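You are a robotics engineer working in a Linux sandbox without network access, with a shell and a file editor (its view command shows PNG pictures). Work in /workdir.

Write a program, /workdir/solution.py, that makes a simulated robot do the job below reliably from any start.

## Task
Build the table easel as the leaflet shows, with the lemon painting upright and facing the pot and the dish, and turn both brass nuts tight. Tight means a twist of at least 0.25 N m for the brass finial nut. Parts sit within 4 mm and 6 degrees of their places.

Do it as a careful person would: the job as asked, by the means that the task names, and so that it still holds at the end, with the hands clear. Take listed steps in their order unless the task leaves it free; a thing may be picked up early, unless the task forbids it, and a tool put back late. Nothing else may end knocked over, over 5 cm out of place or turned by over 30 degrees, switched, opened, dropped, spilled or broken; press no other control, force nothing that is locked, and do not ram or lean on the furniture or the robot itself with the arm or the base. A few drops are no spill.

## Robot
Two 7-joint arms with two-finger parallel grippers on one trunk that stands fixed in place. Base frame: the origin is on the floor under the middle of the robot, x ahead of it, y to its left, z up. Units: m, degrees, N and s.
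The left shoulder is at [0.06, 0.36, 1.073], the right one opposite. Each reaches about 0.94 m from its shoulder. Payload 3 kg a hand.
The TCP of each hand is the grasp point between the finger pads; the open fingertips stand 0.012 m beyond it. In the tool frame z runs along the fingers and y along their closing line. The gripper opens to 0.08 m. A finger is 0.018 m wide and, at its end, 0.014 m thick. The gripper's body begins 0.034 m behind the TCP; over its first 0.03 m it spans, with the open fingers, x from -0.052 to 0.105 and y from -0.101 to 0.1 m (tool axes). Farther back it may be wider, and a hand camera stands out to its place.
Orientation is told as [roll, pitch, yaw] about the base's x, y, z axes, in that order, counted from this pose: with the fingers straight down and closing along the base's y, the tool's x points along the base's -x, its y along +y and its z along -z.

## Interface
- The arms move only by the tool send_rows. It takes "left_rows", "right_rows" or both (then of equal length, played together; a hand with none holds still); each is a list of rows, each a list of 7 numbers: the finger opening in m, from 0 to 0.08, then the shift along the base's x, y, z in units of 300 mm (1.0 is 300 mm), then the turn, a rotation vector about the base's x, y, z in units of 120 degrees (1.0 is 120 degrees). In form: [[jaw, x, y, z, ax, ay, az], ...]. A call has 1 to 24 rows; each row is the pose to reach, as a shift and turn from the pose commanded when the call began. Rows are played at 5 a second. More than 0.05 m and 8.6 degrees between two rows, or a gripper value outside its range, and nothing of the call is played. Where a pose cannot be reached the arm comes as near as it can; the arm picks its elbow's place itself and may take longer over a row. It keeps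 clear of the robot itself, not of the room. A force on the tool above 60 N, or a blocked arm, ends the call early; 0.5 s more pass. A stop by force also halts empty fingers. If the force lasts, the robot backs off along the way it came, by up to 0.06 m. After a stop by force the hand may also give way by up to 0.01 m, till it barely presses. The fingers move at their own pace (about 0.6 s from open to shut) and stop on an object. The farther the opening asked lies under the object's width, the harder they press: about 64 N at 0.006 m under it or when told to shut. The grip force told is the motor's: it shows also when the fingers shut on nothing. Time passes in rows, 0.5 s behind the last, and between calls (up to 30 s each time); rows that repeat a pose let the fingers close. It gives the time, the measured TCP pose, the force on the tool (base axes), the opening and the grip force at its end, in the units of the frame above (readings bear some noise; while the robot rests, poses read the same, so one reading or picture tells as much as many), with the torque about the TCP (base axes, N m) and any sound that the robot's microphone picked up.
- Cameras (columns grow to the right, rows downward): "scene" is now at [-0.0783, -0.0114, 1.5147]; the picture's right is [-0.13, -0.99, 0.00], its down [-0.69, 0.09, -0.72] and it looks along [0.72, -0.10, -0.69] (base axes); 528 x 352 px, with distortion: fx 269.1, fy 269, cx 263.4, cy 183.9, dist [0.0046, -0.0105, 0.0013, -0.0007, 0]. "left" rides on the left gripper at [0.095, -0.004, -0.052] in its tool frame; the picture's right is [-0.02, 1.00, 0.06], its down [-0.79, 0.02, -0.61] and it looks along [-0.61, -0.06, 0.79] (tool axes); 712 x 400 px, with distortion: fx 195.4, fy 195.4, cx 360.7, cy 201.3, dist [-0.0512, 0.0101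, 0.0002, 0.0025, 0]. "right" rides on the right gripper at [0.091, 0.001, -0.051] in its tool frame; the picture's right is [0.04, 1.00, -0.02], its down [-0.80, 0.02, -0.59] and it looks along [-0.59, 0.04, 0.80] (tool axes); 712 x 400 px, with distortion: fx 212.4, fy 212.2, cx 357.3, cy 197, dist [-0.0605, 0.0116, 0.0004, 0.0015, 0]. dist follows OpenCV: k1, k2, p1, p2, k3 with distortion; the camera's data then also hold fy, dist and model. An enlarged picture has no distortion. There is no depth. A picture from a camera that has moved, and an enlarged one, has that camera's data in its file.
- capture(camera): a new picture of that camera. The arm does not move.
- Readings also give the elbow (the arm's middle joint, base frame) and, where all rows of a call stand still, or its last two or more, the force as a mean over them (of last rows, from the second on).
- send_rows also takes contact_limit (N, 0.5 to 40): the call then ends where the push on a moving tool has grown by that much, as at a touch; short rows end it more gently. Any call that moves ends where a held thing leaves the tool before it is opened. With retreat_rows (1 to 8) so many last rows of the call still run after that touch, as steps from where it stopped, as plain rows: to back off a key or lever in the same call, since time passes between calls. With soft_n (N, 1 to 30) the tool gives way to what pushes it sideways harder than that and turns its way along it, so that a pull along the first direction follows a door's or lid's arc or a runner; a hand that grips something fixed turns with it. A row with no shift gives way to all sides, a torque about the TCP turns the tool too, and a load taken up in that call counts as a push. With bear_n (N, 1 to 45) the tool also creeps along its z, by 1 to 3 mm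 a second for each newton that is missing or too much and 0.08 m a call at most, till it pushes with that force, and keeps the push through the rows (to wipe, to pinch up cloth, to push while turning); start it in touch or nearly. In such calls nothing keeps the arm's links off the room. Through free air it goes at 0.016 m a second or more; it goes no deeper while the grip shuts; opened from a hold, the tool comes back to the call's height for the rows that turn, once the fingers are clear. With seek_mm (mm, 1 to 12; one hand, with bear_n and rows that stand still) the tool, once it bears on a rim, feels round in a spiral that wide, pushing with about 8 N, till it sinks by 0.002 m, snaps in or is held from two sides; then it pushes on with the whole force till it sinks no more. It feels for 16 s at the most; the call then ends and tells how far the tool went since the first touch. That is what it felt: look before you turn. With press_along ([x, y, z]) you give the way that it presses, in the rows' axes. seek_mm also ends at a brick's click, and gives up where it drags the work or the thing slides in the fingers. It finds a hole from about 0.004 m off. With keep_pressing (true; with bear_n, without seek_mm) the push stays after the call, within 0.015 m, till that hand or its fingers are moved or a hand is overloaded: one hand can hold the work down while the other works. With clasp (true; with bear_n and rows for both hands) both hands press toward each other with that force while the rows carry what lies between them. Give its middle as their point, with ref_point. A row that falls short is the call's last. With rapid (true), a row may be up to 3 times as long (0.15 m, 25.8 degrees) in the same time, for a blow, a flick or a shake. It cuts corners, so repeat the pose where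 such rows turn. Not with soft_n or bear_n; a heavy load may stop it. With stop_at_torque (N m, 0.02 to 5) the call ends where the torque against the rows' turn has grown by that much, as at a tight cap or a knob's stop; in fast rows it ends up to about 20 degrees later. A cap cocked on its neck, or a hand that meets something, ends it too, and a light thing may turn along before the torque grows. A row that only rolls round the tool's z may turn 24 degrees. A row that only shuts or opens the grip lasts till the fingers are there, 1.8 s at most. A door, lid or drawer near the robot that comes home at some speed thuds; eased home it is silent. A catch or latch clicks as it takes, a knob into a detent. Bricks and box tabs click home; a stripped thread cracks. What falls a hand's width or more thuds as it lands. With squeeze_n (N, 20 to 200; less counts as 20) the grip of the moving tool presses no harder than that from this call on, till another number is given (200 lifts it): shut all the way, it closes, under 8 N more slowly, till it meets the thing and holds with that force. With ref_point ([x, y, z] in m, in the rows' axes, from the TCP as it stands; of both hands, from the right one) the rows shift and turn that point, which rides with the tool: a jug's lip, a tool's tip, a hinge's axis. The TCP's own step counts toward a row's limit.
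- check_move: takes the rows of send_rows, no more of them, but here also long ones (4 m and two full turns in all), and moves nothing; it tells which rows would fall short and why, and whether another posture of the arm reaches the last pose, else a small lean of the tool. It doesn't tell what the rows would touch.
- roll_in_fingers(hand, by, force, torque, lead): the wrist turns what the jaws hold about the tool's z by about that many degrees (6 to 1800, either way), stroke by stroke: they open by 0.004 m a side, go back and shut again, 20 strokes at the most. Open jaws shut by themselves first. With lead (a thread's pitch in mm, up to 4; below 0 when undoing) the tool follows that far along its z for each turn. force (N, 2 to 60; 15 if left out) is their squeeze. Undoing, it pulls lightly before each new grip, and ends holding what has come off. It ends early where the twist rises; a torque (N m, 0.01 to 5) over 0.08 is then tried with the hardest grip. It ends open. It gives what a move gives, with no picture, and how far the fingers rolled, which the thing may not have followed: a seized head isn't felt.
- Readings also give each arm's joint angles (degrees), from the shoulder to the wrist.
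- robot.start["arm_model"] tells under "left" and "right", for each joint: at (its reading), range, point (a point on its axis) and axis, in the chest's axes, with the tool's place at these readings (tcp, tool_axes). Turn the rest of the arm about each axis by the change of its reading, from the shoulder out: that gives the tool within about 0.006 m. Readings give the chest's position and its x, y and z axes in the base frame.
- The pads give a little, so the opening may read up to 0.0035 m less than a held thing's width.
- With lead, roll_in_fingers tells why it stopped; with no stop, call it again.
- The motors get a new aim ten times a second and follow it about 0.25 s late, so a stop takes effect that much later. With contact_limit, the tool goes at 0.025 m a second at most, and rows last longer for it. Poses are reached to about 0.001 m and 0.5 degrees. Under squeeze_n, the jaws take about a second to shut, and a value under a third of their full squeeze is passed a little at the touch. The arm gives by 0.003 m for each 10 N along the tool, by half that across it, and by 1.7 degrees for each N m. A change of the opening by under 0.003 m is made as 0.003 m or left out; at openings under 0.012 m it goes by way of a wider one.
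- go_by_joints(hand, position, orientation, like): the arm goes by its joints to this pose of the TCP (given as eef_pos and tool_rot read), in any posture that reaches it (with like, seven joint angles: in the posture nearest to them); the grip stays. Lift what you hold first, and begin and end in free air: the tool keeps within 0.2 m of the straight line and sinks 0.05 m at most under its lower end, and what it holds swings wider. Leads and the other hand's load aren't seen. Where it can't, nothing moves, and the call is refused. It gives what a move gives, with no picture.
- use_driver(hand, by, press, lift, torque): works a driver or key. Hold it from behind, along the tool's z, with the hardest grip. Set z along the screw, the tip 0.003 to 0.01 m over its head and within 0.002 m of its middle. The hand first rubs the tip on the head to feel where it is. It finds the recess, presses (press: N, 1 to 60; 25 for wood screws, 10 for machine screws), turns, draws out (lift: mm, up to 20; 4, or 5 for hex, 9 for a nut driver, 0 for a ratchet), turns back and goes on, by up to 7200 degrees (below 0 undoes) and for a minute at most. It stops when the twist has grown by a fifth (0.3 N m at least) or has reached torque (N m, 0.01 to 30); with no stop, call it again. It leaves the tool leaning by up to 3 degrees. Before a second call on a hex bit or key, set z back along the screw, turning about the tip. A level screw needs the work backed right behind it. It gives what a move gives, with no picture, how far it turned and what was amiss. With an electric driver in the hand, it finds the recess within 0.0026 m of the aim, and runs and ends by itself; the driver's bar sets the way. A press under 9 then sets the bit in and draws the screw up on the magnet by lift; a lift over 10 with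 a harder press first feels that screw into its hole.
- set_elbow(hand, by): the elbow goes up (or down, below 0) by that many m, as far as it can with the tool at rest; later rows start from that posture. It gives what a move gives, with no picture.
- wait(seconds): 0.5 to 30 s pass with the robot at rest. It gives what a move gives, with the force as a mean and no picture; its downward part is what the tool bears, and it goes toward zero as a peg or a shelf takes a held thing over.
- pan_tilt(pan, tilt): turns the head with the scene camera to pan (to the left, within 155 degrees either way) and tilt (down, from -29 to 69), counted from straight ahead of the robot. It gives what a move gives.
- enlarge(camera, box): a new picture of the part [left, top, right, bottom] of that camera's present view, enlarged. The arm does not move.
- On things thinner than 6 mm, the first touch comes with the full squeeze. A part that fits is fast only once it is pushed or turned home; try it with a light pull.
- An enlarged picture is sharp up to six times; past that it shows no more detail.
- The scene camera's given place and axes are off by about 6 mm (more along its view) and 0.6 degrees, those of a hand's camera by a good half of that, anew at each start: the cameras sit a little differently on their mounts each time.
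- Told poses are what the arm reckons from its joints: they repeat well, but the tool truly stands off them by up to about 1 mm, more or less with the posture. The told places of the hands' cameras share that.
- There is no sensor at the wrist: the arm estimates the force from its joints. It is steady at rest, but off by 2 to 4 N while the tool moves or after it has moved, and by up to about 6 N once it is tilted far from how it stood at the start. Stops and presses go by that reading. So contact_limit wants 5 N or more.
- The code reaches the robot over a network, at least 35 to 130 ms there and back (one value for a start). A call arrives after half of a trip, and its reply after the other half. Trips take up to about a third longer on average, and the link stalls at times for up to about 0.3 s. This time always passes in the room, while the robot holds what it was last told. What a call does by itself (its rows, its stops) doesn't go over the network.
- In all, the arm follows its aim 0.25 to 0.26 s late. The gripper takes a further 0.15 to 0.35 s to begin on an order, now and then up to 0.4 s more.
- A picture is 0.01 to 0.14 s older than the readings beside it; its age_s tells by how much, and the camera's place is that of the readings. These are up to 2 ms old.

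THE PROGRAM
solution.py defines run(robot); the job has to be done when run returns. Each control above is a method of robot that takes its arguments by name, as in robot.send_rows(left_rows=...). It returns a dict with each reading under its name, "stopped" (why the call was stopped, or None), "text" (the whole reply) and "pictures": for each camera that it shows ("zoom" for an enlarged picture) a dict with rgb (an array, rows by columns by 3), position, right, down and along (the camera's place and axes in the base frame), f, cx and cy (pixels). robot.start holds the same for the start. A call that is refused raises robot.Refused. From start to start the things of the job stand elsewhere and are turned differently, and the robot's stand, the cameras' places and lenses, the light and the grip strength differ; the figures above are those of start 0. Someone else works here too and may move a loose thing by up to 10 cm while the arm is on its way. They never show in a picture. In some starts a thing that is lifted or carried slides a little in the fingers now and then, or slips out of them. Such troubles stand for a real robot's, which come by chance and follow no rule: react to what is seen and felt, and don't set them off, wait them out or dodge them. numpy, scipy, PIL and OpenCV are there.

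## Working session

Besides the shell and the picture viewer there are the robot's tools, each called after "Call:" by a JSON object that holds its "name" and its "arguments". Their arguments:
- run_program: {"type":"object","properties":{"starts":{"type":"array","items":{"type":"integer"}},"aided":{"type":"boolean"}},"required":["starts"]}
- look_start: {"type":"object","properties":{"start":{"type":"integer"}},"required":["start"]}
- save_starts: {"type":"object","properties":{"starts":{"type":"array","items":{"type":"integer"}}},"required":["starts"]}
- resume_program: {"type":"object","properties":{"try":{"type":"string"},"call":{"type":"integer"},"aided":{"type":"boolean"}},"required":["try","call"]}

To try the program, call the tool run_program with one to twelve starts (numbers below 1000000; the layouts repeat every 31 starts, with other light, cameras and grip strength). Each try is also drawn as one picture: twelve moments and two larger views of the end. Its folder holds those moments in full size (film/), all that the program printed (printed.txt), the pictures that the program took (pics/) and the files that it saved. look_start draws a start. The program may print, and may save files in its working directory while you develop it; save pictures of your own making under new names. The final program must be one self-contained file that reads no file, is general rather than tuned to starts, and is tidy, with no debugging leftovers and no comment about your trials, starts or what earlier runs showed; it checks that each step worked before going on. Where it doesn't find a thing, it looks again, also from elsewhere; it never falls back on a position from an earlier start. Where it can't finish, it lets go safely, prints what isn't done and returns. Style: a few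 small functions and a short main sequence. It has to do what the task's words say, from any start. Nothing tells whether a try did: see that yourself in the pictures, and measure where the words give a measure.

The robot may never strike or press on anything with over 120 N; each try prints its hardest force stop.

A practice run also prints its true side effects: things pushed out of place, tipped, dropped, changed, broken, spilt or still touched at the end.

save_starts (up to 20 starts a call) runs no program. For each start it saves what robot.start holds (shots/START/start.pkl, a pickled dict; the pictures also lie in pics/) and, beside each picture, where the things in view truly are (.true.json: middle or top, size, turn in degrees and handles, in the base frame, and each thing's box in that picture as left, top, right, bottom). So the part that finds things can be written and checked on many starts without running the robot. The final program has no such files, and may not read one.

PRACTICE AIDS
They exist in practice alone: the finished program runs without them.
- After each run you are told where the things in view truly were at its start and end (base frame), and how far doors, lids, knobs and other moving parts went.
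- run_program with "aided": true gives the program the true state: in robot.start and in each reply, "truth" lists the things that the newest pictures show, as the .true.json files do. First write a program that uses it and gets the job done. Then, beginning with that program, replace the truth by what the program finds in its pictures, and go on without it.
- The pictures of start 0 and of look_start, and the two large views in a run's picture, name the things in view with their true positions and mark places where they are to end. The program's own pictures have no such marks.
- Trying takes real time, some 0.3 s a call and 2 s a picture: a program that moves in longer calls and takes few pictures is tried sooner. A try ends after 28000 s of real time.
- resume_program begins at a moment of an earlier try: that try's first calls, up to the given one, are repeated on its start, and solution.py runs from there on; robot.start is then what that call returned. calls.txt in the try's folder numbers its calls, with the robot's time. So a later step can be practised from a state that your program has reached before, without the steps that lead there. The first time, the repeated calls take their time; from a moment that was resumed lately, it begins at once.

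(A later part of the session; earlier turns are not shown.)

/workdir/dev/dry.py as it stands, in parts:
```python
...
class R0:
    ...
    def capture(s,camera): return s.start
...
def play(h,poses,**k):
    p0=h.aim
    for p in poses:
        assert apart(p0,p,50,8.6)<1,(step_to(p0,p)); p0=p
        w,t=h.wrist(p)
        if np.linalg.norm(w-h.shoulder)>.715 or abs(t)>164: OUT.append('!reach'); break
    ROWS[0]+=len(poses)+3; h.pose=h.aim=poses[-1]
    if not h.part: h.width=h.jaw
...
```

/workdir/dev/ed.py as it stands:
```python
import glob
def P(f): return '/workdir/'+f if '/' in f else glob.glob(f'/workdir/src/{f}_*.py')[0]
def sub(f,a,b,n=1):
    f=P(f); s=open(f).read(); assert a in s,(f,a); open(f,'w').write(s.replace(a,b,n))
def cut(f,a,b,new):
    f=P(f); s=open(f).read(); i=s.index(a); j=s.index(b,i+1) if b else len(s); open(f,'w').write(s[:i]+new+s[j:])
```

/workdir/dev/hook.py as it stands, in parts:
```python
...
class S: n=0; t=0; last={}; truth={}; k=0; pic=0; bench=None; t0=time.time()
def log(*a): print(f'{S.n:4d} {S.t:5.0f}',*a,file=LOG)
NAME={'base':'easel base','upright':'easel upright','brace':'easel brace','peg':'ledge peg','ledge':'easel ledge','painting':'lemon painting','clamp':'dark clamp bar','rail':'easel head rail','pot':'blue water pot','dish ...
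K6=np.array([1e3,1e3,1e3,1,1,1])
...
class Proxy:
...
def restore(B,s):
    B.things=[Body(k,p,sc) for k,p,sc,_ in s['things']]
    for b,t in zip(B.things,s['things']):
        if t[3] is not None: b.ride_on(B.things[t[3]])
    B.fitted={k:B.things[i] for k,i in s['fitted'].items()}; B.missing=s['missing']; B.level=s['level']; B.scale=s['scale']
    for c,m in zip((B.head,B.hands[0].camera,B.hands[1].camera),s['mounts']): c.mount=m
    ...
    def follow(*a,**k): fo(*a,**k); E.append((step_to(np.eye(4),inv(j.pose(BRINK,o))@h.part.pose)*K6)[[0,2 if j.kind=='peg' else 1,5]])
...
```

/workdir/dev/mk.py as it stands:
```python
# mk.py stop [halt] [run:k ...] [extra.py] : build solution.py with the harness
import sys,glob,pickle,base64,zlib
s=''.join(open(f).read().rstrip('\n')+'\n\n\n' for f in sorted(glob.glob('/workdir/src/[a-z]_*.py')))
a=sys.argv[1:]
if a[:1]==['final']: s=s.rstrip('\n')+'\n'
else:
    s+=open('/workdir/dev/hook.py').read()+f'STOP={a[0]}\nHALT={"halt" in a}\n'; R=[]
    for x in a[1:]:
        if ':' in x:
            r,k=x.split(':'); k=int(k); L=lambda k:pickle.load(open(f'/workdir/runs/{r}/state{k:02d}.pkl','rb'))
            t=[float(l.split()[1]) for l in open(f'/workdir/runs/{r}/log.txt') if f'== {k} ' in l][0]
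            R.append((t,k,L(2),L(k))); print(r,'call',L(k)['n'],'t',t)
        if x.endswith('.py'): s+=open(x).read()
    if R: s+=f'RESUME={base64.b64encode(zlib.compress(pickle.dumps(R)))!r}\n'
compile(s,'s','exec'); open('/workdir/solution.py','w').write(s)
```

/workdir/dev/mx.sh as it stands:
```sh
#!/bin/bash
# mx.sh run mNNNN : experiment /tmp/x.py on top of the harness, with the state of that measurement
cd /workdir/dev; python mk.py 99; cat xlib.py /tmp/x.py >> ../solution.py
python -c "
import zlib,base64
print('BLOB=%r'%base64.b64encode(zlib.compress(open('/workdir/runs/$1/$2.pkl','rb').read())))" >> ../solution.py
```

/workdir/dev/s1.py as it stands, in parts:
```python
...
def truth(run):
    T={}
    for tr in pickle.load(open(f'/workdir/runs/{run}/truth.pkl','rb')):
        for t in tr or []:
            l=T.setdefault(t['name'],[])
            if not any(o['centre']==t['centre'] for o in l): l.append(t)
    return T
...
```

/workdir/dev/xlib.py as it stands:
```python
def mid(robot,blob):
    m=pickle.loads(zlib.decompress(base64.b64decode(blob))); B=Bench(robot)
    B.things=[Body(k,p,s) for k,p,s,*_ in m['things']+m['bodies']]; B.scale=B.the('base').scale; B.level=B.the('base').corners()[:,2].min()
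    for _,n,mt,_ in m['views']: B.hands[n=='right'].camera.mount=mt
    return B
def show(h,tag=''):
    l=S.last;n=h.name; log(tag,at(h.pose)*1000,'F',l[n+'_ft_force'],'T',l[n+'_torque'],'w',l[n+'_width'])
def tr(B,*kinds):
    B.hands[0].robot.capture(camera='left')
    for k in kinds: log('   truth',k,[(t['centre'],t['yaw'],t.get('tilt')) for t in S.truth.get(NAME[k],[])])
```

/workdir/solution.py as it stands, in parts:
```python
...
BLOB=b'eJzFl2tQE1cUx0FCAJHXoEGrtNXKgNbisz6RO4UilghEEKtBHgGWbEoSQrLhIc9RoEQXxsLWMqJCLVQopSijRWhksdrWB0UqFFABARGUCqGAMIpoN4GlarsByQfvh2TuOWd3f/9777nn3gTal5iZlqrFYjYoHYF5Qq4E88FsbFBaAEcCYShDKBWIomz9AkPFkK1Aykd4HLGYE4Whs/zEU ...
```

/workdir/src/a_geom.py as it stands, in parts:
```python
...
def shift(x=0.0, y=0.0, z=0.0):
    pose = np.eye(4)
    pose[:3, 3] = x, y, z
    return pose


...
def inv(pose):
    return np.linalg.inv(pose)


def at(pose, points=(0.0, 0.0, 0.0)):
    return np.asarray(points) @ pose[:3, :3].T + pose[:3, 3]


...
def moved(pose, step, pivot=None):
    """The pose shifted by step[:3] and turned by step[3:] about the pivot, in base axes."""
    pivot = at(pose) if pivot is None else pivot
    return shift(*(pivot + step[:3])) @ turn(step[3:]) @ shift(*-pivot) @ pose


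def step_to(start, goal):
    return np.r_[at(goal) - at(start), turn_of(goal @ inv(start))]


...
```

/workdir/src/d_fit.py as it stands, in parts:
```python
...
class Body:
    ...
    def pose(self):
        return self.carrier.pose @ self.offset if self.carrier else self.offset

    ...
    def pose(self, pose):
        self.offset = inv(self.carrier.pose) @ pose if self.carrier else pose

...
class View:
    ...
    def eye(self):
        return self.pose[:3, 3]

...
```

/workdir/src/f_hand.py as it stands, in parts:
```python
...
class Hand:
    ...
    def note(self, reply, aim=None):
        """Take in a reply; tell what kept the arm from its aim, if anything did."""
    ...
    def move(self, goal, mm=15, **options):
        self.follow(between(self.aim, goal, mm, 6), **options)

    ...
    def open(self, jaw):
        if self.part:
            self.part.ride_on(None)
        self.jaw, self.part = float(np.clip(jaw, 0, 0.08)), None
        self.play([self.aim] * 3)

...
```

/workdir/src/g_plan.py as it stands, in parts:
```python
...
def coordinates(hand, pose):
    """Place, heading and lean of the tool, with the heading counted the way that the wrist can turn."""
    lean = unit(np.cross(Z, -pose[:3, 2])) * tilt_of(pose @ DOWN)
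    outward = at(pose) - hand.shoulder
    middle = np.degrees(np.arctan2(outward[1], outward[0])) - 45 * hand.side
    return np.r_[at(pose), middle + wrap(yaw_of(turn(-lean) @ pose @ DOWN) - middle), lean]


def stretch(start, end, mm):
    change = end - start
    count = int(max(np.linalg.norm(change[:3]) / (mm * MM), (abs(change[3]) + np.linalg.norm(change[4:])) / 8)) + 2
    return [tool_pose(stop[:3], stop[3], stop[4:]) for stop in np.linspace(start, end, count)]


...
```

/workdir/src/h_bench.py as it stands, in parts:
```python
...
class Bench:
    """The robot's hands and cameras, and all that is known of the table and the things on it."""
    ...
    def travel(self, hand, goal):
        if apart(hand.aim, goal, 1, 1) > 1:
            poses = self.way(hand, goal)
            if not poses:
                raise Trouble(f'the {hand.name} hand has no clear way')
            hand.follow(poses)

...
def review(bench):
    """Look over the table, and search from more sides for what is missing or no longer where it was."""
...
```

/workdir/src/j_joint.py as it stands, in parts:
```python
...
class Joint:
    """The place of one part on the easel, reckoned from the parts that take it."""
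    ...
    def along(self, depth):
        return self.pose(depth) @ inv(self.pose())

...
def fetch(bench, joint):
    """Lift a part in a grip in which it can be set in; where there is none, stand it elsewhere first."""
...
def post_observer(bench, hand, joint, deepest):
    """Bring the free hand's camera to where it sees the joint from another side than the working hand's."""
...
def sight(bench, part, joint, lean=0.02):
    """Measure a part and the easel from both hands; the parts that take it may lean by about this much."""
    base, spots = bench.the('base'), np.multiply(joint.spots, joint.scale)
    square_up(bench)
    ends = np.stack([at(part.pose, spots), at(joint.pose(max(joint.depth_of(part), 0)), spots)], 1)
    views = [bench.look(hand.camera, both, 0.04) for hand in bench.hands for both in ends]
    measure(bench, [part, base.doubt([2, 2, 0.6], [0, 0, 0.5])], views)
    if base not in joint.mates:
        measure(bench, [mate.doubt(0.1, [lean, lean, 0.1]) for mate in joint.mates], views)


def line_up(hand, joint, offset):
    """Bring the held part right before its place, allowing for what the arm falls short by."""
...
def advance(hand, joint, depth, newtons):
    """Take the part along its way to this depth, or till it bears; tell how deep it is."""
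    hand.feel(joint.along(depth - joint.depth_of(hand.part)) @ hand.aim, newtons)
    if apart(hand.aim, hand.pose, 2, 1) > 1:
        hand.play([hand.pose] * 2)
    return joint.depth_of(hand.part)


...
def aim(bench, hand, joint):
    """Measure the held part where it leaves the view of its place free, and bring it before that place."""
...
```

```bash
cd /workdir/dev; cat > /tmp/x.py <<'E'
def run(robot):
    B=Bench(Proxy(robot)); restore(B,pickle.loads(zlib.decompress(base64.b64decode(BLOB)))); L,R=B.hands
    review(B); j=Joint(B,'nut',1); h=fetch(B,j); nut=h.part
    B.travel(h, j.pose(0, j.wait) @ h.grip); post_observer(B,h,j,1); aim(B,h,j)
    def z():
        L.robot.capture(camera='left'); L.robot.capture(camera='scene'); return [(t['centre'],t['yaw']) for t in S.truth[NAME['nut']] if t['centre'][1]<0], S.truth[NAME['rail']][0]['yaw']
    for o in ((0,4),(0,0),(0,.8),(0,1.5),(0,2.2),(-1,0),(-2,0),(1.5,0),(0,-1.5),(0,-4),(0,0)):
        line_up(h,j,np.r_[o,0]); d=advance(h,j,10,7); log('RES',o,step_to(np.eye(4),inv(j.pose())@nut.pose)*K6)
        h.move(j.along(-5-d)@h.aim,4)
    line_up(h,j,0*Z); advance(h,j,10,7); start=h.aim; B.travel(L,L.home); log(z())
    for _ in range(5):
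        reply=h.robot.roll_in_fingers(hand=h.name,by=1800,force=15,lead=1.0); h.note(reply); log(z(),coordinates(h,h.pose)*K6,h.force,reply['stopped'])
        if 'twist' in reply['text']: break
    h.open(.034); g=shift(0,0,at(h.pose)[2]-at(start)[2])@start; h.follow(stretch(coordinates(h,h.aim),coordinates(h,g),5)); show(h,'open'); h.open(0); show(h,'shut')
    h.play([shift(0,0,-.005)@h.aim]*3); show(h,'down')
    for i in range(12):
        h.play([moved(h.aim,np.array([0,0,0,0,0,-5]))]*3); log(i,S.last['right_torque'],h.force,z())
E
python - <<'E'
from ed import *
sub('j',"for mate in joint.mates], views)","for mate in joint.mates], views, 0)")
E
./mx.sh 029_start8 state15
```

```text
(no output)
```

Call:
{"name": "resume_program", "arguments": {"try": "029_start8", "call": 503, "aided": true}}

```text
start 8: the program crashed; ended at 1246 s after 97 calls; force stops 0; side effects: the hand isn't clear of easel post; picture: runs/032_start8/film.png
truly, at the start (base frame, m): easel base middle [0.744, -0.038, 0.759], turned -88.0 degrees; easel upright middle [0.75, -0.23, 0.859], turned 68.0 degrees; easel brace middle [0.697, -0.208, 0.79], turned -112.0 degrees; ledge peg middle [0.596, -0.292, 0.75], turned 33.0 degrees; easel upright middle [0.729, -0.281, 0.859], turned -21.0 degrees; easel brace middle [0.676, -0.259, 0.79], turned -112.0 degrees; ledge peg middle [0.566, -0.228, 0.75], turned -74.0 degrees; easel ledge middle [0.772, 0.132, 0.754], turned -9.0 degrees; lemon painting middle [0.618, 0.243, 0.793], turned 118.0 degrees; dark clamp bar middle [0.828, 0.204, 0.753], turned -7.0 degrees; easel head rail middle [0.837, 0.295, 0.752], turned -7.0 degrees; blue water pot middle [0.648, -0.351, 0.766], turned -1.0 degrees; white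 paint dish middle [0.882, -0.363, 0.755], turned 11.0 degrees; brass finial nut middle [0.549, -0.311, 0.752], turned -60.0 degrees; brass finial nut middle [0.558, -0.157, 0.752], turned -98.0 degrees; parts block middle [0.709, -0.243, 0.761], turned -112.0 degrees
truly, at the end (base frame, m): easel base middle [0.67, -0.042, 0.759], turned -105.0 degrees; easel upright middle [0.675, -0.12, 0.859], turned 74.0 degrees; ledge peg middle [0.669, -0.118, 0.823], turned -106.0 degrees; easel upright middle [0.713, 0.024, 0.859], turned 73.0 degrees; easel brace middle [0.748, 0.014, 0.787], turned -105.0 degrees; ledge peg middle [0.708, 0.026, 0.823], turned -106.0 degrees; easel ledge middle [0.694, -0.048, 0.835], turned -105.0 degrees; lemon painting middle [0.695, -0.047, 0.876], turned -105.0 degrees; dark clamp bar middle [0.694, -0.048, 0.922], turned -105.0 degrees; easel head rail middle [0.694, -0.048, 0.952], turned -105.0 degrees; blue water pot middle [0.577, -0.368, 0.766], turned -1.0 degrees; white paint dish middle [0.882, -0.363, 0.755], turned 11.0 degrees; brass finial nut middle [0.675, -0.119, 0.969], turned 54.0 degrees; brass finial nut middle [0.713, 0.024, 0.965], turned 24.0 degrees; parts block middle [0.708, -0.243, 0.761], turned -112.0 degrees; slotted block middle [0.618, 0.243, 0.756], turned -62.0 degrees
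Traceback (most recent call last):
  File "solution.py", line 1652, in run
    reply=h.robot.roll_in_fingers(hand=h.name,by=1800,force=15,lead=1.0); h.note(reply); log(z(),coordinates(h,h.pose)*K6,h.force,reply['stopped'])
                                                                                                 ~~~~~~~~~~~~~~~~~~~~~^~~
ValueError: operands could not be broadcast together with shapes (7,) (6,)
```

```bash
cd /workdir/runs; cat 032_start8/log.txt | grep -v "feel\|  line\|advance\|meas" | cut -c1-200
```

```text
  13  1079  grip right nut 22.5/23.5 [-0.1 -0.1 14.5] [-15.1  -0.1  -0.2   0. ] 63.8
  25  1098 RES (0, 4) [-0.2  4.4 -1.1  0.3  0.1 -0.1]
  32  1106 RES (0, 0) [ 0.3 -0.1 -3.8 -0.   0.  -0.1]
  38  1114 RES (0, 0.8) [-0.3  2.1 -1.3  0.2 -0.2 -0.1]
  42  1119 RES (0, 1.5) [-0.2  2.1 -1.5  0.1 -0.   0.3]
  46  1124 RES (0, 2.2) [-0.1  2.1 -1.4  0.1 -0.  -0.2]
  51  1130 RES (-1, 0) [-1.8  0.6 -1.3 -0.   0.   0.1]
  58  1138 RES (-2, 0) [-2.1  0.4 -1.5 -0.1  0.1 -0.2]
  63  1144 RES (1.5, 0) [ 1.4  0.4 -1.3  0.4  0.2 -0.2]
  70  1153 RES (0, -1.5) [-0.5 -1.1 -3.9 -0.  -0.2 -0.1]
  77  1161 RES (0, -4) [-0.1 -2.8 -1.4  0.3  0.1 -0.1]
  84  1170 RES (0, 0) [-0.3 -0.1 -3.8 -0.2 -0.1 -0.3]
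  94  1183 ([([0.676, -0.12, 0.972], 2.0)], -104.0)
  95  1246    > roll_in_fingers fingers rolled: 1030.0 | strokes: 7
```

Call:
{"name": "resume_program", "arguments": {"try": "029_start8", "call": 503, "aided": true}}

```text
start 8: the program ran to its end; ended at 1339 s after 62 calls; force stops 0; side effects: easel base is still touched; picture: runs/033_start8/film.png
truly, at the start (base frame, m): easel base middle [0.744, -0.038, 0.759], turned -88.0 degrees; easel upright middle [0.75, -0.23, 0.859], turned 68.0 degrees; easel brace middle [0.697, -0.208, 0.79], turned -112.0 degrees; ledge peg middle [0.596, -0.292, 0.75], turned 33.0 degrees; easel upright middle [0.729, -0.281, 0.859], turned -21.0 degrees; easel brace middle [0.676, -0.259, 0.79], turned -112.0 degrees; ledge peg middle [0.566, -0.228, 0.75], turned -74.0 degrees; easel ledge middle [0.772, 0.132, 0.754], turned -9.0 degrees; lemon painting middle [0.618, 0.243, 0.793], turned 118.0 degrees; dark clamp bar middle [0.828, 0.204, 0.753], turned -7.0 degrees; easel head rail middle [0.837, 0.295, 0.752], turned -7.0 degrees; blue water pot middle [0.648, -0.351, 0.766], turned -1.0 degrees; white paint dish middle [0.882, -0.363, 0.755], turned 11.0 degrees; brass finial nut middle [0.549, -0.311, 0.752], turned -60.0 degrees; brass finial nut middle [0.558, -0.157, 0.752], turned -98.0 degrees; parts block middle [0.709, -0.243, 0.761], turned -112.0 degrees
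truly, at the end (base frame, m): easel base middle [0.703, -0.042, 0.759], turned -97.0 degrees; easel upright middle [0.718, -0.119, 0.859], turned 81.0 degrees; easel brace middle [0.754, -0.124, 0.787], turned -97.0 degrees; ledge peg middle [0.712, -0.118, 0.823], turned -98.0 degrees; easel upright middle [0.737, 0.029, 0.859], turned 81.0 degrees; easel brace middle [0.773, 0.025, 0.787], turned -97.0 degrees; ledge peg middle [0.731, 0.03, 0.823], turned -98.0 degrees; easel ledge middle [0.728, -0.045, 0.835], turned -97.0 degrees; lemon painting middle [0.728, -0.044, 0.876], turned -97.0 degrees; dark clamp bar middle [0.728, -0.045, 0.922], turned -97.0 degrees; easel head rail middle [0.728, -0.045, 0.952], turned -97.0 degrees; blue water pot middle [0.577, -0.368, 0.766], turned -1.0 degrees; white paint dish middle [0.882, -0.363, 0.755], turned 11.0 degrees; brass finial nut middle [0.718, -0.119, 0.965], turned 111.0 degrees; brass finial nut middle [0.737, 0.029, 0.965], turned 32.0 degrees; parts block middle [0.708, -0.243, 0.761], turned -112.0 degrees
```

```bash
cd /workdir/runs; cat 033_start8/log.txt | grep -v "feel.*False\|  line" | cut -c1-200
```

```text
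 507  1058 == 15 fit nut 1 real 2 cpu 0
 513  1071   meas | nut [0.6 0.2 0.  0.  0.  0.8] a93T[0.5 0.5 0.3]t0
 516  1079  grip right nut 22.2/23.5 [-0.2 -0.2 14.9] [-15.4  -0.1  -0.2   0. ] 64.3
 521  1090   meas | nut [-1.1 -0.1  0.8  0.1 -0.  -0.3] a71,75T[-0.5 -0.4  0.3]t0
 524  1090   meas | nut [ 0.5 -0.2 -0.1 -0.1 -0.1 -0. ] a66,75T[-0.5 -0.5  1.1]t0 | bas [ 0.7 -0.6 -0.1  0.   0.   0.8] a75,74T[-0.7 -0.7  1. ]t0
 524  1090   meas | upr [-0.1 -0.  -0.  -0.  -0.  -0. ] a45,45T[ 0.6 -0.4  1.3]t1
 531  1099   feel right True short [-0.3 -0.5 -9.2] F [0.9, -0.3, 1.0]
 531  1099  advance nut from [-0.2  4.7  2.4  0.1 -0.1 -0.1] to 10 got 1.2
 536  1106   feel right True short [ 0.4 -0.  -5.7] F [1.3, 1.5, 0.6]
 536  1106  advance nut from [ 0.2  0.   1.9  0.1 -0.1 -0.1] to 10 got 3.7
 538  1173    > roll_in_fingers fingers rolled: 1030.0 | strokes: 7
 539  1236    > roll_in_fingers fingers rolled: 900.0 | strokes: 6
 540  1300    > roll_in_fingers fingers rolled: 478.0 | strokes: 7 | stopped: it turns too hard, or the strokes slip, at about 0.50 N m
 543  1306  grip right nut 22.5/23.5 [-0.4  1.  14. ] [46.5 -0.   0.3  0. ] 64.0
 553  1318  TIGHT 0.54 28
 555  1318   meas | nut [-1.3  0.4  0.4 -0.3 -0.1 -0.6] a86,85T[-0.7  0.1  1.4]t0 | bas [ 0.9  0.7  0.2 -0.  -0.  -1.2] a59,65T[ 0.2 -0.1  1.2]t0
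 555  1318   meas | upr [-0.5  0.   0.1  0.  -0.  -0.1] a89,39T[0.5 0.3 1.6]t0
 555  1318  SITS nut [ 0.2 -0.   0.1  0.2 -0.3  0.7]
 555  1318 == 16 slide_base real 413 cpu 3
 561  1328   meas | bas [ 1.1 -1.6  0.   0.   0.  -0. ] a60T[-0.9 -2.   1.2]t0
 564  1336  grip left base 15.5/17.0 [ -4.7 -59.3   8.5] [-15.1  -1.4  -4.5   0. ] 64.3
 565  1339 !! TROUBLE left hand: stopped in row 11 (left hand): the force on the tool changed by as much as was asked; the commanded pose now lies on the row's line, as far along as the tool got ['run
 565  1339 END real 436 cpu 4
```

```bash
cd /workdir && ls && wc -l src/* && ls dev && ls runs | tail -5 && cat dev/mk.py && cat dev/hook.py
```

```text
dev
pics
runs
shots
solution.py
src
start0
   87 src/a_geom.py
   72 src/b_shape.py
   52 src/c_parts.py
  245 src/d_fit.py
   85 src/e_find.py
  154 src/f_hand.py
  100 src/g_plan.py
  207 src/h_bench.py
  192 src/i_handle.py
  341 src/j_joint.py
   58 src/k_main.py
 1593 total
a1.py
a2.py
b1.py
base0.py
base1.py
c1.py
c2.py
c3.py
c4.py
c5.py
c6.py
c7.py
c8.py
c9.py
cal2.pkl
cal21.pkl
dbg.py
dry.py
e1.py
e2.py
e3.py
e4.py
e5.py
e6.py
e7.py
e8.py
ed.py
halt.py
hook.py
lay.png
lay.py
lib.py
mk.py
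mx.sh
p1.py
p2.py
par.sh
r1.py
rect2.npy
rect21.npy
rm.py
s.png
s1.py
s2.png
s2.py
s3.png
s3.py
s4.py
sheet.py
stats0.py
truth.py
xlib.py
029_start8
030_start8
031_start8
032_start8
033_start8
# mk.py stop [halt] [run:k ...] [extra.py] : build solution.py with the harness
import sys,glob,pickle,base64,zlib
s=''.join(open(f).read().rstrip('\n')+'\n\n\n' for f in sorted(glob.glob('/workdir/src/[a-z]_*.py')))
a=sys.argv[1:]
if a[:1]==['final']: s=s.rstrip('\n')+'\n'
else:
    s+=open('/workdir/dev/hook.py').read()+f'STOP={a[0]}\nHALT={"halt" in a}\n'; R=[]
    for x in a[1:]:
        if ':' in x:
            r,k=x.split(':'); k=int(k); L=lambda k:pickle.load(open(f'/workdir/runs/{r}/state{k:02d}.pkl','rb'))
            t=[float(l.split()[1]) for l in open(f'/workdir/runs/{r}/log.txt') if f'== {k} ' in l][0]
            R.append((t,k,L(2),L(k))); print(r,'call',L(k)['n'],'t',t)
        if x.endswith('.py'): s+=open(x).read()
    if R: s+=f'RESUME={base64.b64encode(zlib.compress(pickle.dumps(R)))!r}\n'
compile(s,'s','exec'); open('/workdir/solution.py','w').write(s)
# ---- dev harness
import pickle,time,sys,base64,traceback,zlib
np.set_printoptions(precision=1,suppress=True,linewidth=200)
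LOG=open('log.txt','w',buffering=1)
ARM=open('arm.pkl','wb')
class S: n=0; t=0; last={}; truth={}; k=0; pic=0; bench=None; t0=time.time()
def log(*a): print(f'{S.n:4d} {S.t:5.0f}',*a,file=LOG)
NAME={'base':'easel base','upright':'easel upright','brace':'easel brace','peg':'ledge peg','ledge':'easel ledge','painting':'lemon painting','clamp':'dark clamp bar','rail':'easel head rail','pot':'blue water pot','dish':'white paint dish','nut':'brass finial nut'}
K6=np.array([1e3,1e3,1e3,1,1,1])
def extra(o): return [l for l in o['text'].split('\n') if l.strip() and not l.startswith(('left_','right_','time','chest','head','stops so','left joints','right joints','taken','hardest press'))and 'as much as was asked' not in l and 'times; it has' not in l]
class Proxy:
    def __init__(s,r): s.r=r; s.start=r.start; s.Refused=r.Refused
    def __getattr__(s,n):
        f=getattr(s.r,n)
        def g(**k):
            o=f(**k); S.n+=1; S.t=o.get('time',S.t); S.last={**s.r.start,**S.last,**o}
            N={}
            if n=='send_rows': pickle.dump((S.n,{k:v for k,v in o.items() if k.startswith(('left','right'))}),ARM); ARM.flush()
            for t in o.get('truth') or []: N.setdefault(t['name'],[]).append(t)
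            if n in('enlarge','capture'): S.truth.update(N)
            if n not in('enlarge','capture','pan_tilt') and extra(o): log('   >',n,' | '.join(extra(o))[:400].replace('; the commanded pose is now the measured one',''))
            return o
        return g
def draw(view,bodies,others=()):
    im=np.clip(view.rgb[:,:,::-1],0,255).astype(np.uint8).copy()
    for j,b in enumerate(bodies):
        for p in b.outline(view,[*bodies,*others])[1]: cv2.circle(im,tuple(np.rint(p*8).astype(int)),6,[(0,255,0),(255,0,255),(255,255,0),(0,0,255)][j%4],-1,cv2.LINE_AA,3)
    return im if view.camera.name=='scene' else im[::-1,::-1]
def vs_truth(b):
    T=S.truth.get(NAME.get(b.kind))
    if not T: return ''
    t=min(T,key=lambda t:np.linalg.norm(b.middle()-t['centre'])); return f"T{(b.middle()-t['centre'])*1e3}t{t.get('tilt')}"
def state(B):
    T=B.things
    return dict(things=[(b.kind,b.pose,b.scale,T.index(b.carrier) if b.carrier in T else None) for b in T],fitted={k:T.index(b) for k,b in B.fitted.items()},missing=list(B.missing),level=B.level,scale=B.scale,mounts=[c.mount for c in (B.head,B.hands[0].camera,B.hands[1].camera)],n=S.n)
def restore(B,s):
    B.things=[Body(k,p,sc) for k,p,sc,_ in s['things']]
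    for b,t in zip(B.things,s['things']):
        if t[3] is not None: b.ride_on(B.things[t[3]])
    B.fitted={k:B.things[i] for k,i in s['fitted'].items()}; B.missing=s['missing']; B.level=s['level']; B.scale=s['scale']
    for c,m in zip((B.head,B.hands[0].camera,B.hands[1].camera),s['mounts']): c.mount=m
def wrapf(name,owner=None):
    def deco(w):
        f=getattr(owner,name) if owner else globals()[name]
        g=lambda *a,**k:w(f,*a,**k); g.__name__=name
        setattr(owner,name,g) if owner else globals().__setitem__(name,g)
    return deco
@wrapf('zoom',Camera)
def _(f,*a):
    v=f(*a); v.n=S.n; return v
@wrapf('measure')
def _(f,B,bodies,views,*a,**k):
    before=[b.pose for b in bodies]
    pickle.dump(dict(things=[(b.kind,b.pose,b.scale) for b in B.things if b not in bodies],bodies=[(b.kind,b.pose,b.scale,b.pivot,b.spread) for b in bodies],views=[(v.n,v.camera.name,v.camera.mount,[(b.kind,b.pose) for b in v.blinds]) for v in views]),open(f'm{S.n:04d}.pkl','wb'))
    try: return f(B,bodies,views,*a,**k)
    finally:
        log('  meas',*[f'| {b.kind[:3]} {step_to(p,b.pose)*K6} a'+','.join(f'{agreement(b,[v],B.things)*100:.0f}' for v in views)+vs_truth(b) for b,p in zip(bodies,before)])
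        ims=[cv2.resize(draw(v,bodies,B.things),(712,400)) for v in views]; ims+=[ims[0]*0]*(len(ims)%2)*(len(ims)>1)
        cv2.imwrite(f'm{S.n:04d}.jpg',np.vstack([np.hstack(ims[i:i+2]) for i in range(0,len(ims),2)]),[1,85])
@wrapf('feel',Hand)
def _(f,h,goal,*a,**k):
    r=f(h,goal,*a,**k); log('  feel',h.name,r,'short',step_to(h.pose,goal)[:3]*1e3,'F',h.force); return r
@wrapf('shut_on',Hand)
def _(f,h,part,w):
    try: return f(h,part,w)
    finally: log(' grip',h.name,part.kind,f'{h.width*1e3:.1f}/{w*1e3:.1f}',part.local(at(h.pose)),coordinates(h,h.pose)[3:],S.last[h.name+'_grasp_force'])
@wrapf('advance')
def _(f,h,j,d,*a):
    e=step_to(np.eye(4),inv(j.pose())@h.part.pose)*K6; r=f(h,j,d,*a); log(' advance',j.kind,'from',e,'to',d,f'got {r:.1f}'); return r
@wrapf('line_up')
def _(f,h,j,o):
    E=[]; fo=h.follow
    def follow(*a,**k): fo(*a,**k); E.append((step_to(np.eye(4),inv(j.pose(BRINK,o))@h.part.pose)*K6)[[0,2 if j.kind=='peg' else 1,5]])
    h.follow=follow
    try: f(h,j,o)
    finally: del h.follow; log('  line',*E)
@wrapf('tighten')
def _(f,B,h,n):
    y=yaw_of(h.pose); r=f(B,h,n); log(' TIGHT',r,round(wrap(y-yaw_of(h.pose)))); return r
@wrapf('review')
def _(f,B):
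    n=S.n; old=list(B.things); f(B)
    if S.n-n>5: log(' review took',S.n-n,'new',[(b.kind,b.point()*1e3,round(tilt_of(b.pose))) for b in B.things if b not in old],'missing',B.missing)
for _n in ('put_aside','make_room','pull_rack','free_hands','park'):
    @wrapf(_n)
    def _(f,B,*a,**k): log(' '+f.__name__,*[getattr(x,'kind','') for x in a[:1]]); return f(B,*a,**k)
RESUME=None
@wrapf('attempt')
def _(f,B,step,*a):
    S.k+=1; S.bench=B
    if RESUME:
        _,k,s1,sk=min(pickle.loads(zlib.decompress(base64.b64decode(RESUME))),key=lambda r:abs(r[0]-B.hands[0].robot.start['time']))
        if S.k==1: restore(B,s1); pickle.dump(s1,open('state02.pkl','wb')); S.n+=sk['n']
        if S.k<k: return
        if S.k==k: restore(B,sk)
    if S.k>STOP: raise SystemExit
    pickle.dump(state(B),open(f'state{S.k:02d}.pkl','wb'))
    log(f'== {S.k}',step.__name__,*[x for x in a if isinstance(x,(str,int))],f'real {time.time()-S.t0:.0f} cpu {time.process_time():.0f}')
    r=f(B,step,*a)
    if step.__name__=='survey': log(' scale',B.scale*1e3,'level',B.level,B.missing,*[f'{b.kind[:3]}{vs_truth(b)}' for b in B.things])
    return r
HALT=False
def _init(s,m):
    Exception.__init__(s,m); log('!! TROUBLE',m,[f.name for f in traceback.extract_stack() if f.name not in('_','<lambda>','_init')][-4:])
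    if HALT and 'should be' not in m: raise SystemExit
@wrapf('sight')
def _(f,B,part,j,*a):
    f(B,part,j,*a)
    if not part.carrier: log(' SITS',part.kind,step_to(np.eye(4),inv(j.pose(j.depth))@part.pose)*K6)
Trouble.__init__=_init
STOP=99
@wrapf('run')
def _(f,robot):
    try: f(Proxy(robot))
    except SystemExit: pass
    except Exception: log('!! CRASH',traceback.format_exc()); raise
    log('END',f'real {time.time()-S.t0:.0f} cpu {time.process_time():.0f}')
```

```bash
cd /workdir && cat src/a_geom.py src/b_shape.py src/c_parts.py
```

```text
"""Build the table easel of the leaflet with a two-armed robot.

Every part is found by fitting a model of its edges to the cameras' pictures, measured
again in the fingers just before it is set in, and looked at once more after it is let go.
Lengths are in m and angles in degrees; only the part models are drawn in mm.
"""
import itertools
from collections import namedtuple
from contextlib import suppress
from functools import cached_property, partial

import cv2
import numpy as np
from scipy.spatial.transform import Rotation

MM = 0.001
X, Y, Z = np.eye(3)


# ---------------------------------------------------------------- poses (4 x 4 matrices)

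def unit(v):
    return v / np.maximum(np.linalg.norm(v, axis=-1, keepdims=True), 1e-12)


def wrap(angle):
    return (angle + 180) % 360 - 180


def shift(x=0.0, y=0.0, z=0.0):
    pose = np.eye(4)
    pose[:3, 3] = x, y, z
    return pose


def turn(vector):
    pose = np.eye(4)
    pose[:3, :3] = cv2.Rodrigues(np.radians(np.asarray(vector, float)))[0]
    return pose


def turn_of(pose):
    return Rotation.from_matrix(pose[:3, :3]).as_rotvec(degrees=True)


def inv(pose):
    return np.linalg.inv(pose)


def at(pose, points=(0.0, 0.0, 0.0)):
    return np.asarray(points) @ pose[:3, :3].T + pose[:3, 3]


def yaw_of(pose):
    return np.degrees(np.arctan2(pose[1, 0], pose[0, 0]))


def tilt_of(pose):
    return np.degrees(np.arccos(np.clip(pose[2, 2], -1, 1)))


def upright_at(point, yaw):
    return shift(*point) @ turn(Z * yaw)


def moved(pose, step, pivot=None):
    """The pose shifted by step[:3] and turned by step[3:] about the pivot, in base axes."""
    pivot = at(pose) if pivot is None else pivot
    return shift(*(pivot + step[:3])) @ turn(step[3:]) @ shift(*-pivot) @ pose


def step_to(start, goal):
    return np.r_[at(goal) - at(start), turn_of(goal @ inv(start))]


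def apart(a, b, mm, degrees):
    """How many times this distance or this angle two poses differ by."""
    step = step_to(a, b)
    return max(np.linalg.norm(step[:3]) / (mm * MM), np.linalg.norm(step[3:]) / degrees)


def between(start, goal, mm, degrees):
    """The straight way to the goal, in steps of at most this size."""
    count = int(apart(start, goal, mm, degrees)) + 1
    return [moved(start, step_to(start, goal) * (i + 1) / count) for i in range(count)]


# ---------------------------------------------------------------- part models

def rect(width, depth, x=0.0, y=0.0):
    return np.array([[1, -1], [1, 1], [-1, 1], [-1, -1]]) * [width / 2, depth / 2] + [x, y]


def disc(diameter, x=0.0, y=0.0, sides=None):
    angle = np.linspace(0, 2 * np.pi, sides or (40 if diameter > 12 else 20), endpoint=False)
    return np.c_[np.cos(angle), np.sin(angle)] * diameter / 2 + [x, y]


class Shape:
    """Convex solids, and points on their edges with the normals of the faces that meet there."""
    ACROSS = {'z': np.array([X, Y, Z]), 'x': np.array([Y, Z, X]), 'y': np.array([Z, X, Y])}

    def __init__(self):
        self.edges = np.zeros((0, 14))
        self.solids = []
        self.corners = np.zeros((0, 3))

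    @cached_property
    def middle(self):
        return (self.corners.min(0) + self.corners.max(0)) / 2

    @cached_property
    def radius(self):
        return np.linalg.norm(self.corners - self.middle, axis=1).max()

    @cached_property
    def wire(self):
        return np.vstack([self.corners, self.edges[::2, :3]])

    def edge(self, a, b, normal1, normal2, bevel=0.0, smooth=False):
        length = np.linalg.norm(b - a)
        count = 1 if length < 4.5 else int(np.clip(length / 2, 3, 40))
        points = a + np.outer((np.arange(count) + 1) / (count + 1), b - a)
        rest = np.r_[unit(b - a), normal1, normal2, bevel, smooth]
        self.edges = np.vstack([self.edges, np.c_[points, np.tile(rest, (count, 1))]])

    def solid(self, outline, low, high, axis='z', bevel=0.0, rims=(True, True)):
        """Add a convex, anticlockwise outline drawn out along an axis."""
        frame = self.ACROSS[axis]
        foot, top = (np.c_[outline, np.full(len(outline), h)] @ frame for h in (low, high))
        sides = unit(np.cross(foot - np.roll(foot, 1, axis=0), frame[2]))
        normals, offsets = np.vstack([sides, -frame[2], frame[2]]), np.r_[(sides * foot).sum(1), -low, high]
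        self.edges = self.edges[(self.edges[:, :3] @ normals.T - offsets).max(1) > 0.01]
        for i, side in enumerate(sides):
            self.edge(foot[i - 1], top[i - 1], sides[i - 1], side, bevel, len(outline) > 8)
            for wanted, ring, normal in zip(rims, (foot, top), (-frame[2], frame[2])):
                if wanted:
                    self.edge(ring[i - 1], ring[i], side, normal, bevel)
        self.solids.append((normals, offsets))
        self.corners = np.vstack([self.corners, foot, top])
        return self

    def holes(self, outlines, level, axis='z', facing=1):
        """Add the mouths of holes in a face."""
        frame = self.ACROSS[axis]
        for outline in outlines:
            ring = np.c_[outline, np.full(len(outline), level)] @ frame
            for i in range(len(ring)):
                self.edge(ring[i - 1], ring[i], facing * frame[2], facing * frame[2])
        return self

    def known_by(self, *lines):
        """Keep only these level lines as edges."""
        self.edges = self.edges[:0]
        for a, b in lines:
            self.edge(a, b, Z, Z)
        return self


SPAN = 75          # from the middle of the base to each upright
ROW = 25           # the uprights' row on the base
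POST = 195         # an upright without its stud
PEG_LEVEL = 73     # the cross hole above an upright's foot
SLOT = 60.9        # the middle of a brace's slot on the base
WEB = 17           # the wood between the base's two recesses, as the fingers meet it
RECESS = {'pot': (-34, -59), 'dish': (30, -59)}
BRACE_OUTLINE = np.array([[-27.5, 0], [27.5, 0], [27.5, 10], [-13.5, 40], [-27.5, 40]])


def pair(outline, spacing=SPAN):
    return [outline + [side * spacing, 0] for side in (-1, 1)]


def bar(length, width, height, holes):
    return Shape().solid(rect(length, width), 0, height).holes(holes, height)


SHAPES = {
    'base': Shape().solid(rect(210, 190), -26, 0).holes(
        pair(rect(16.6, 16.6, 0, ROW)) + pair(rect(12.6, 38.7, 0, SLOT))
        + [disc(43.2, *RECESS['pot']), disc(53.2, *RECESS['dish'])], 0),
    'upright': Shape().solid(rect(15.85, 15.85), 0, POST, bevel=0.8).solid(disc(6), POST, 217, rims=(False, False))
    .holes([disc(8.1, PEG_LEVEL)], 8, 'y').holes([disc(8.1, PEG_LEVEL)], -8, 'y', -1),
    'brace': Shape().solid(BRACE_OUTLINE, -6, 6, 'x', 0.8).solid(rect(12, 38), -10, 0, rims=(True, False)),
    'peg': Shape().solid(rect(19.6, 22, 0, -11), -4, 4, bevel=0.6).solid(disc(7.6), 0, 25.4, 'y', rims=(False, False))
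    .solid(disc(5.4), 25.4, 26.5, 'y', rims=(False, True)),
    'ledge': bar(200, 44, 16, pair(rect(17.4, 17.4)) + [rect(125.3, 8.8)]),
    'clamp': bar(190, 30, 15, pair(rect(17.4, 17.4))),
    'rail': bar(184, 24, 13, pair(disc(7.2))),
    'painting': bar(123, 8, 88, []),
    'nut': Shape().solid(disc(23.6), 0, 13).holes([disc(6.3)], 13),
    'pot': Shape().solid(disc(42), 0, 40).holes([disc(36)], 40),
    'dish': Shape().solid(disc(52), 0, 18).holes([disc(46)], 18),
    'rack': bar(100, 116, 30, []),
    'stand': bar(80, 50, 20, []),
    'leaflet': Shape().solid([[-15, 0], [190, 0], [140, 290]], -245, 245, 'x').known_by((-210 * X, 210 * X)),
    'table': Shape().solid(rect(650, 1200, 325, 600), -25, 0).solid(rect(800, 300, -390, 1115), 0, 1000)
    .known_by((0 * X, 400 * X), (0 * Y, 400 * Y)),
    'finger': Shape().solid(rect(18, 14.5, 0, 7.25), -7, 12)
    .solid([[9, -34], [26, -34], [26, -18], [14.5, 0], [3, -7]], -9, 9, 'x'),
    'gripper': Shape().solid([[-34, -21], [-34, 21], [-90, 33], [-157, 33], [-157, -33], [-90, -33]], -105, 105, 'y')
    .solid(rect(35, 34, -37.5), -81, -43).solid([[-46, 98], [-68, 113], [-85, 88], [-61, 73]], -22, 22, 'y')
    .solid([[-68, 83], [-80, 88], [-106, 30], [-94, 26]], -12, 12, 'y').solid(disc(106, sides=8), -262, -108),
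    'forearm': Shape().solid(disc(106, sides=8), -60, 130, 'y').solid([[-58, 0], [130, 0], [90, 300], [-58, 300]], -52, 52, 'x'),
}
ROUND, SQUARE = range(0, 360, 30), range(0, 360, 90)
# The turns that leave a thing as it was.
ALIKE = {**dict.fromkeys(SHAPES, (0,)), **dict.fromkeys(('nut', 'pot', 'dish'), ROUND),
         **dict.fromkeys(('upright', 'ledge', 'clamp', 'rail', 'rack', 'stand'), (0, 180))}
```

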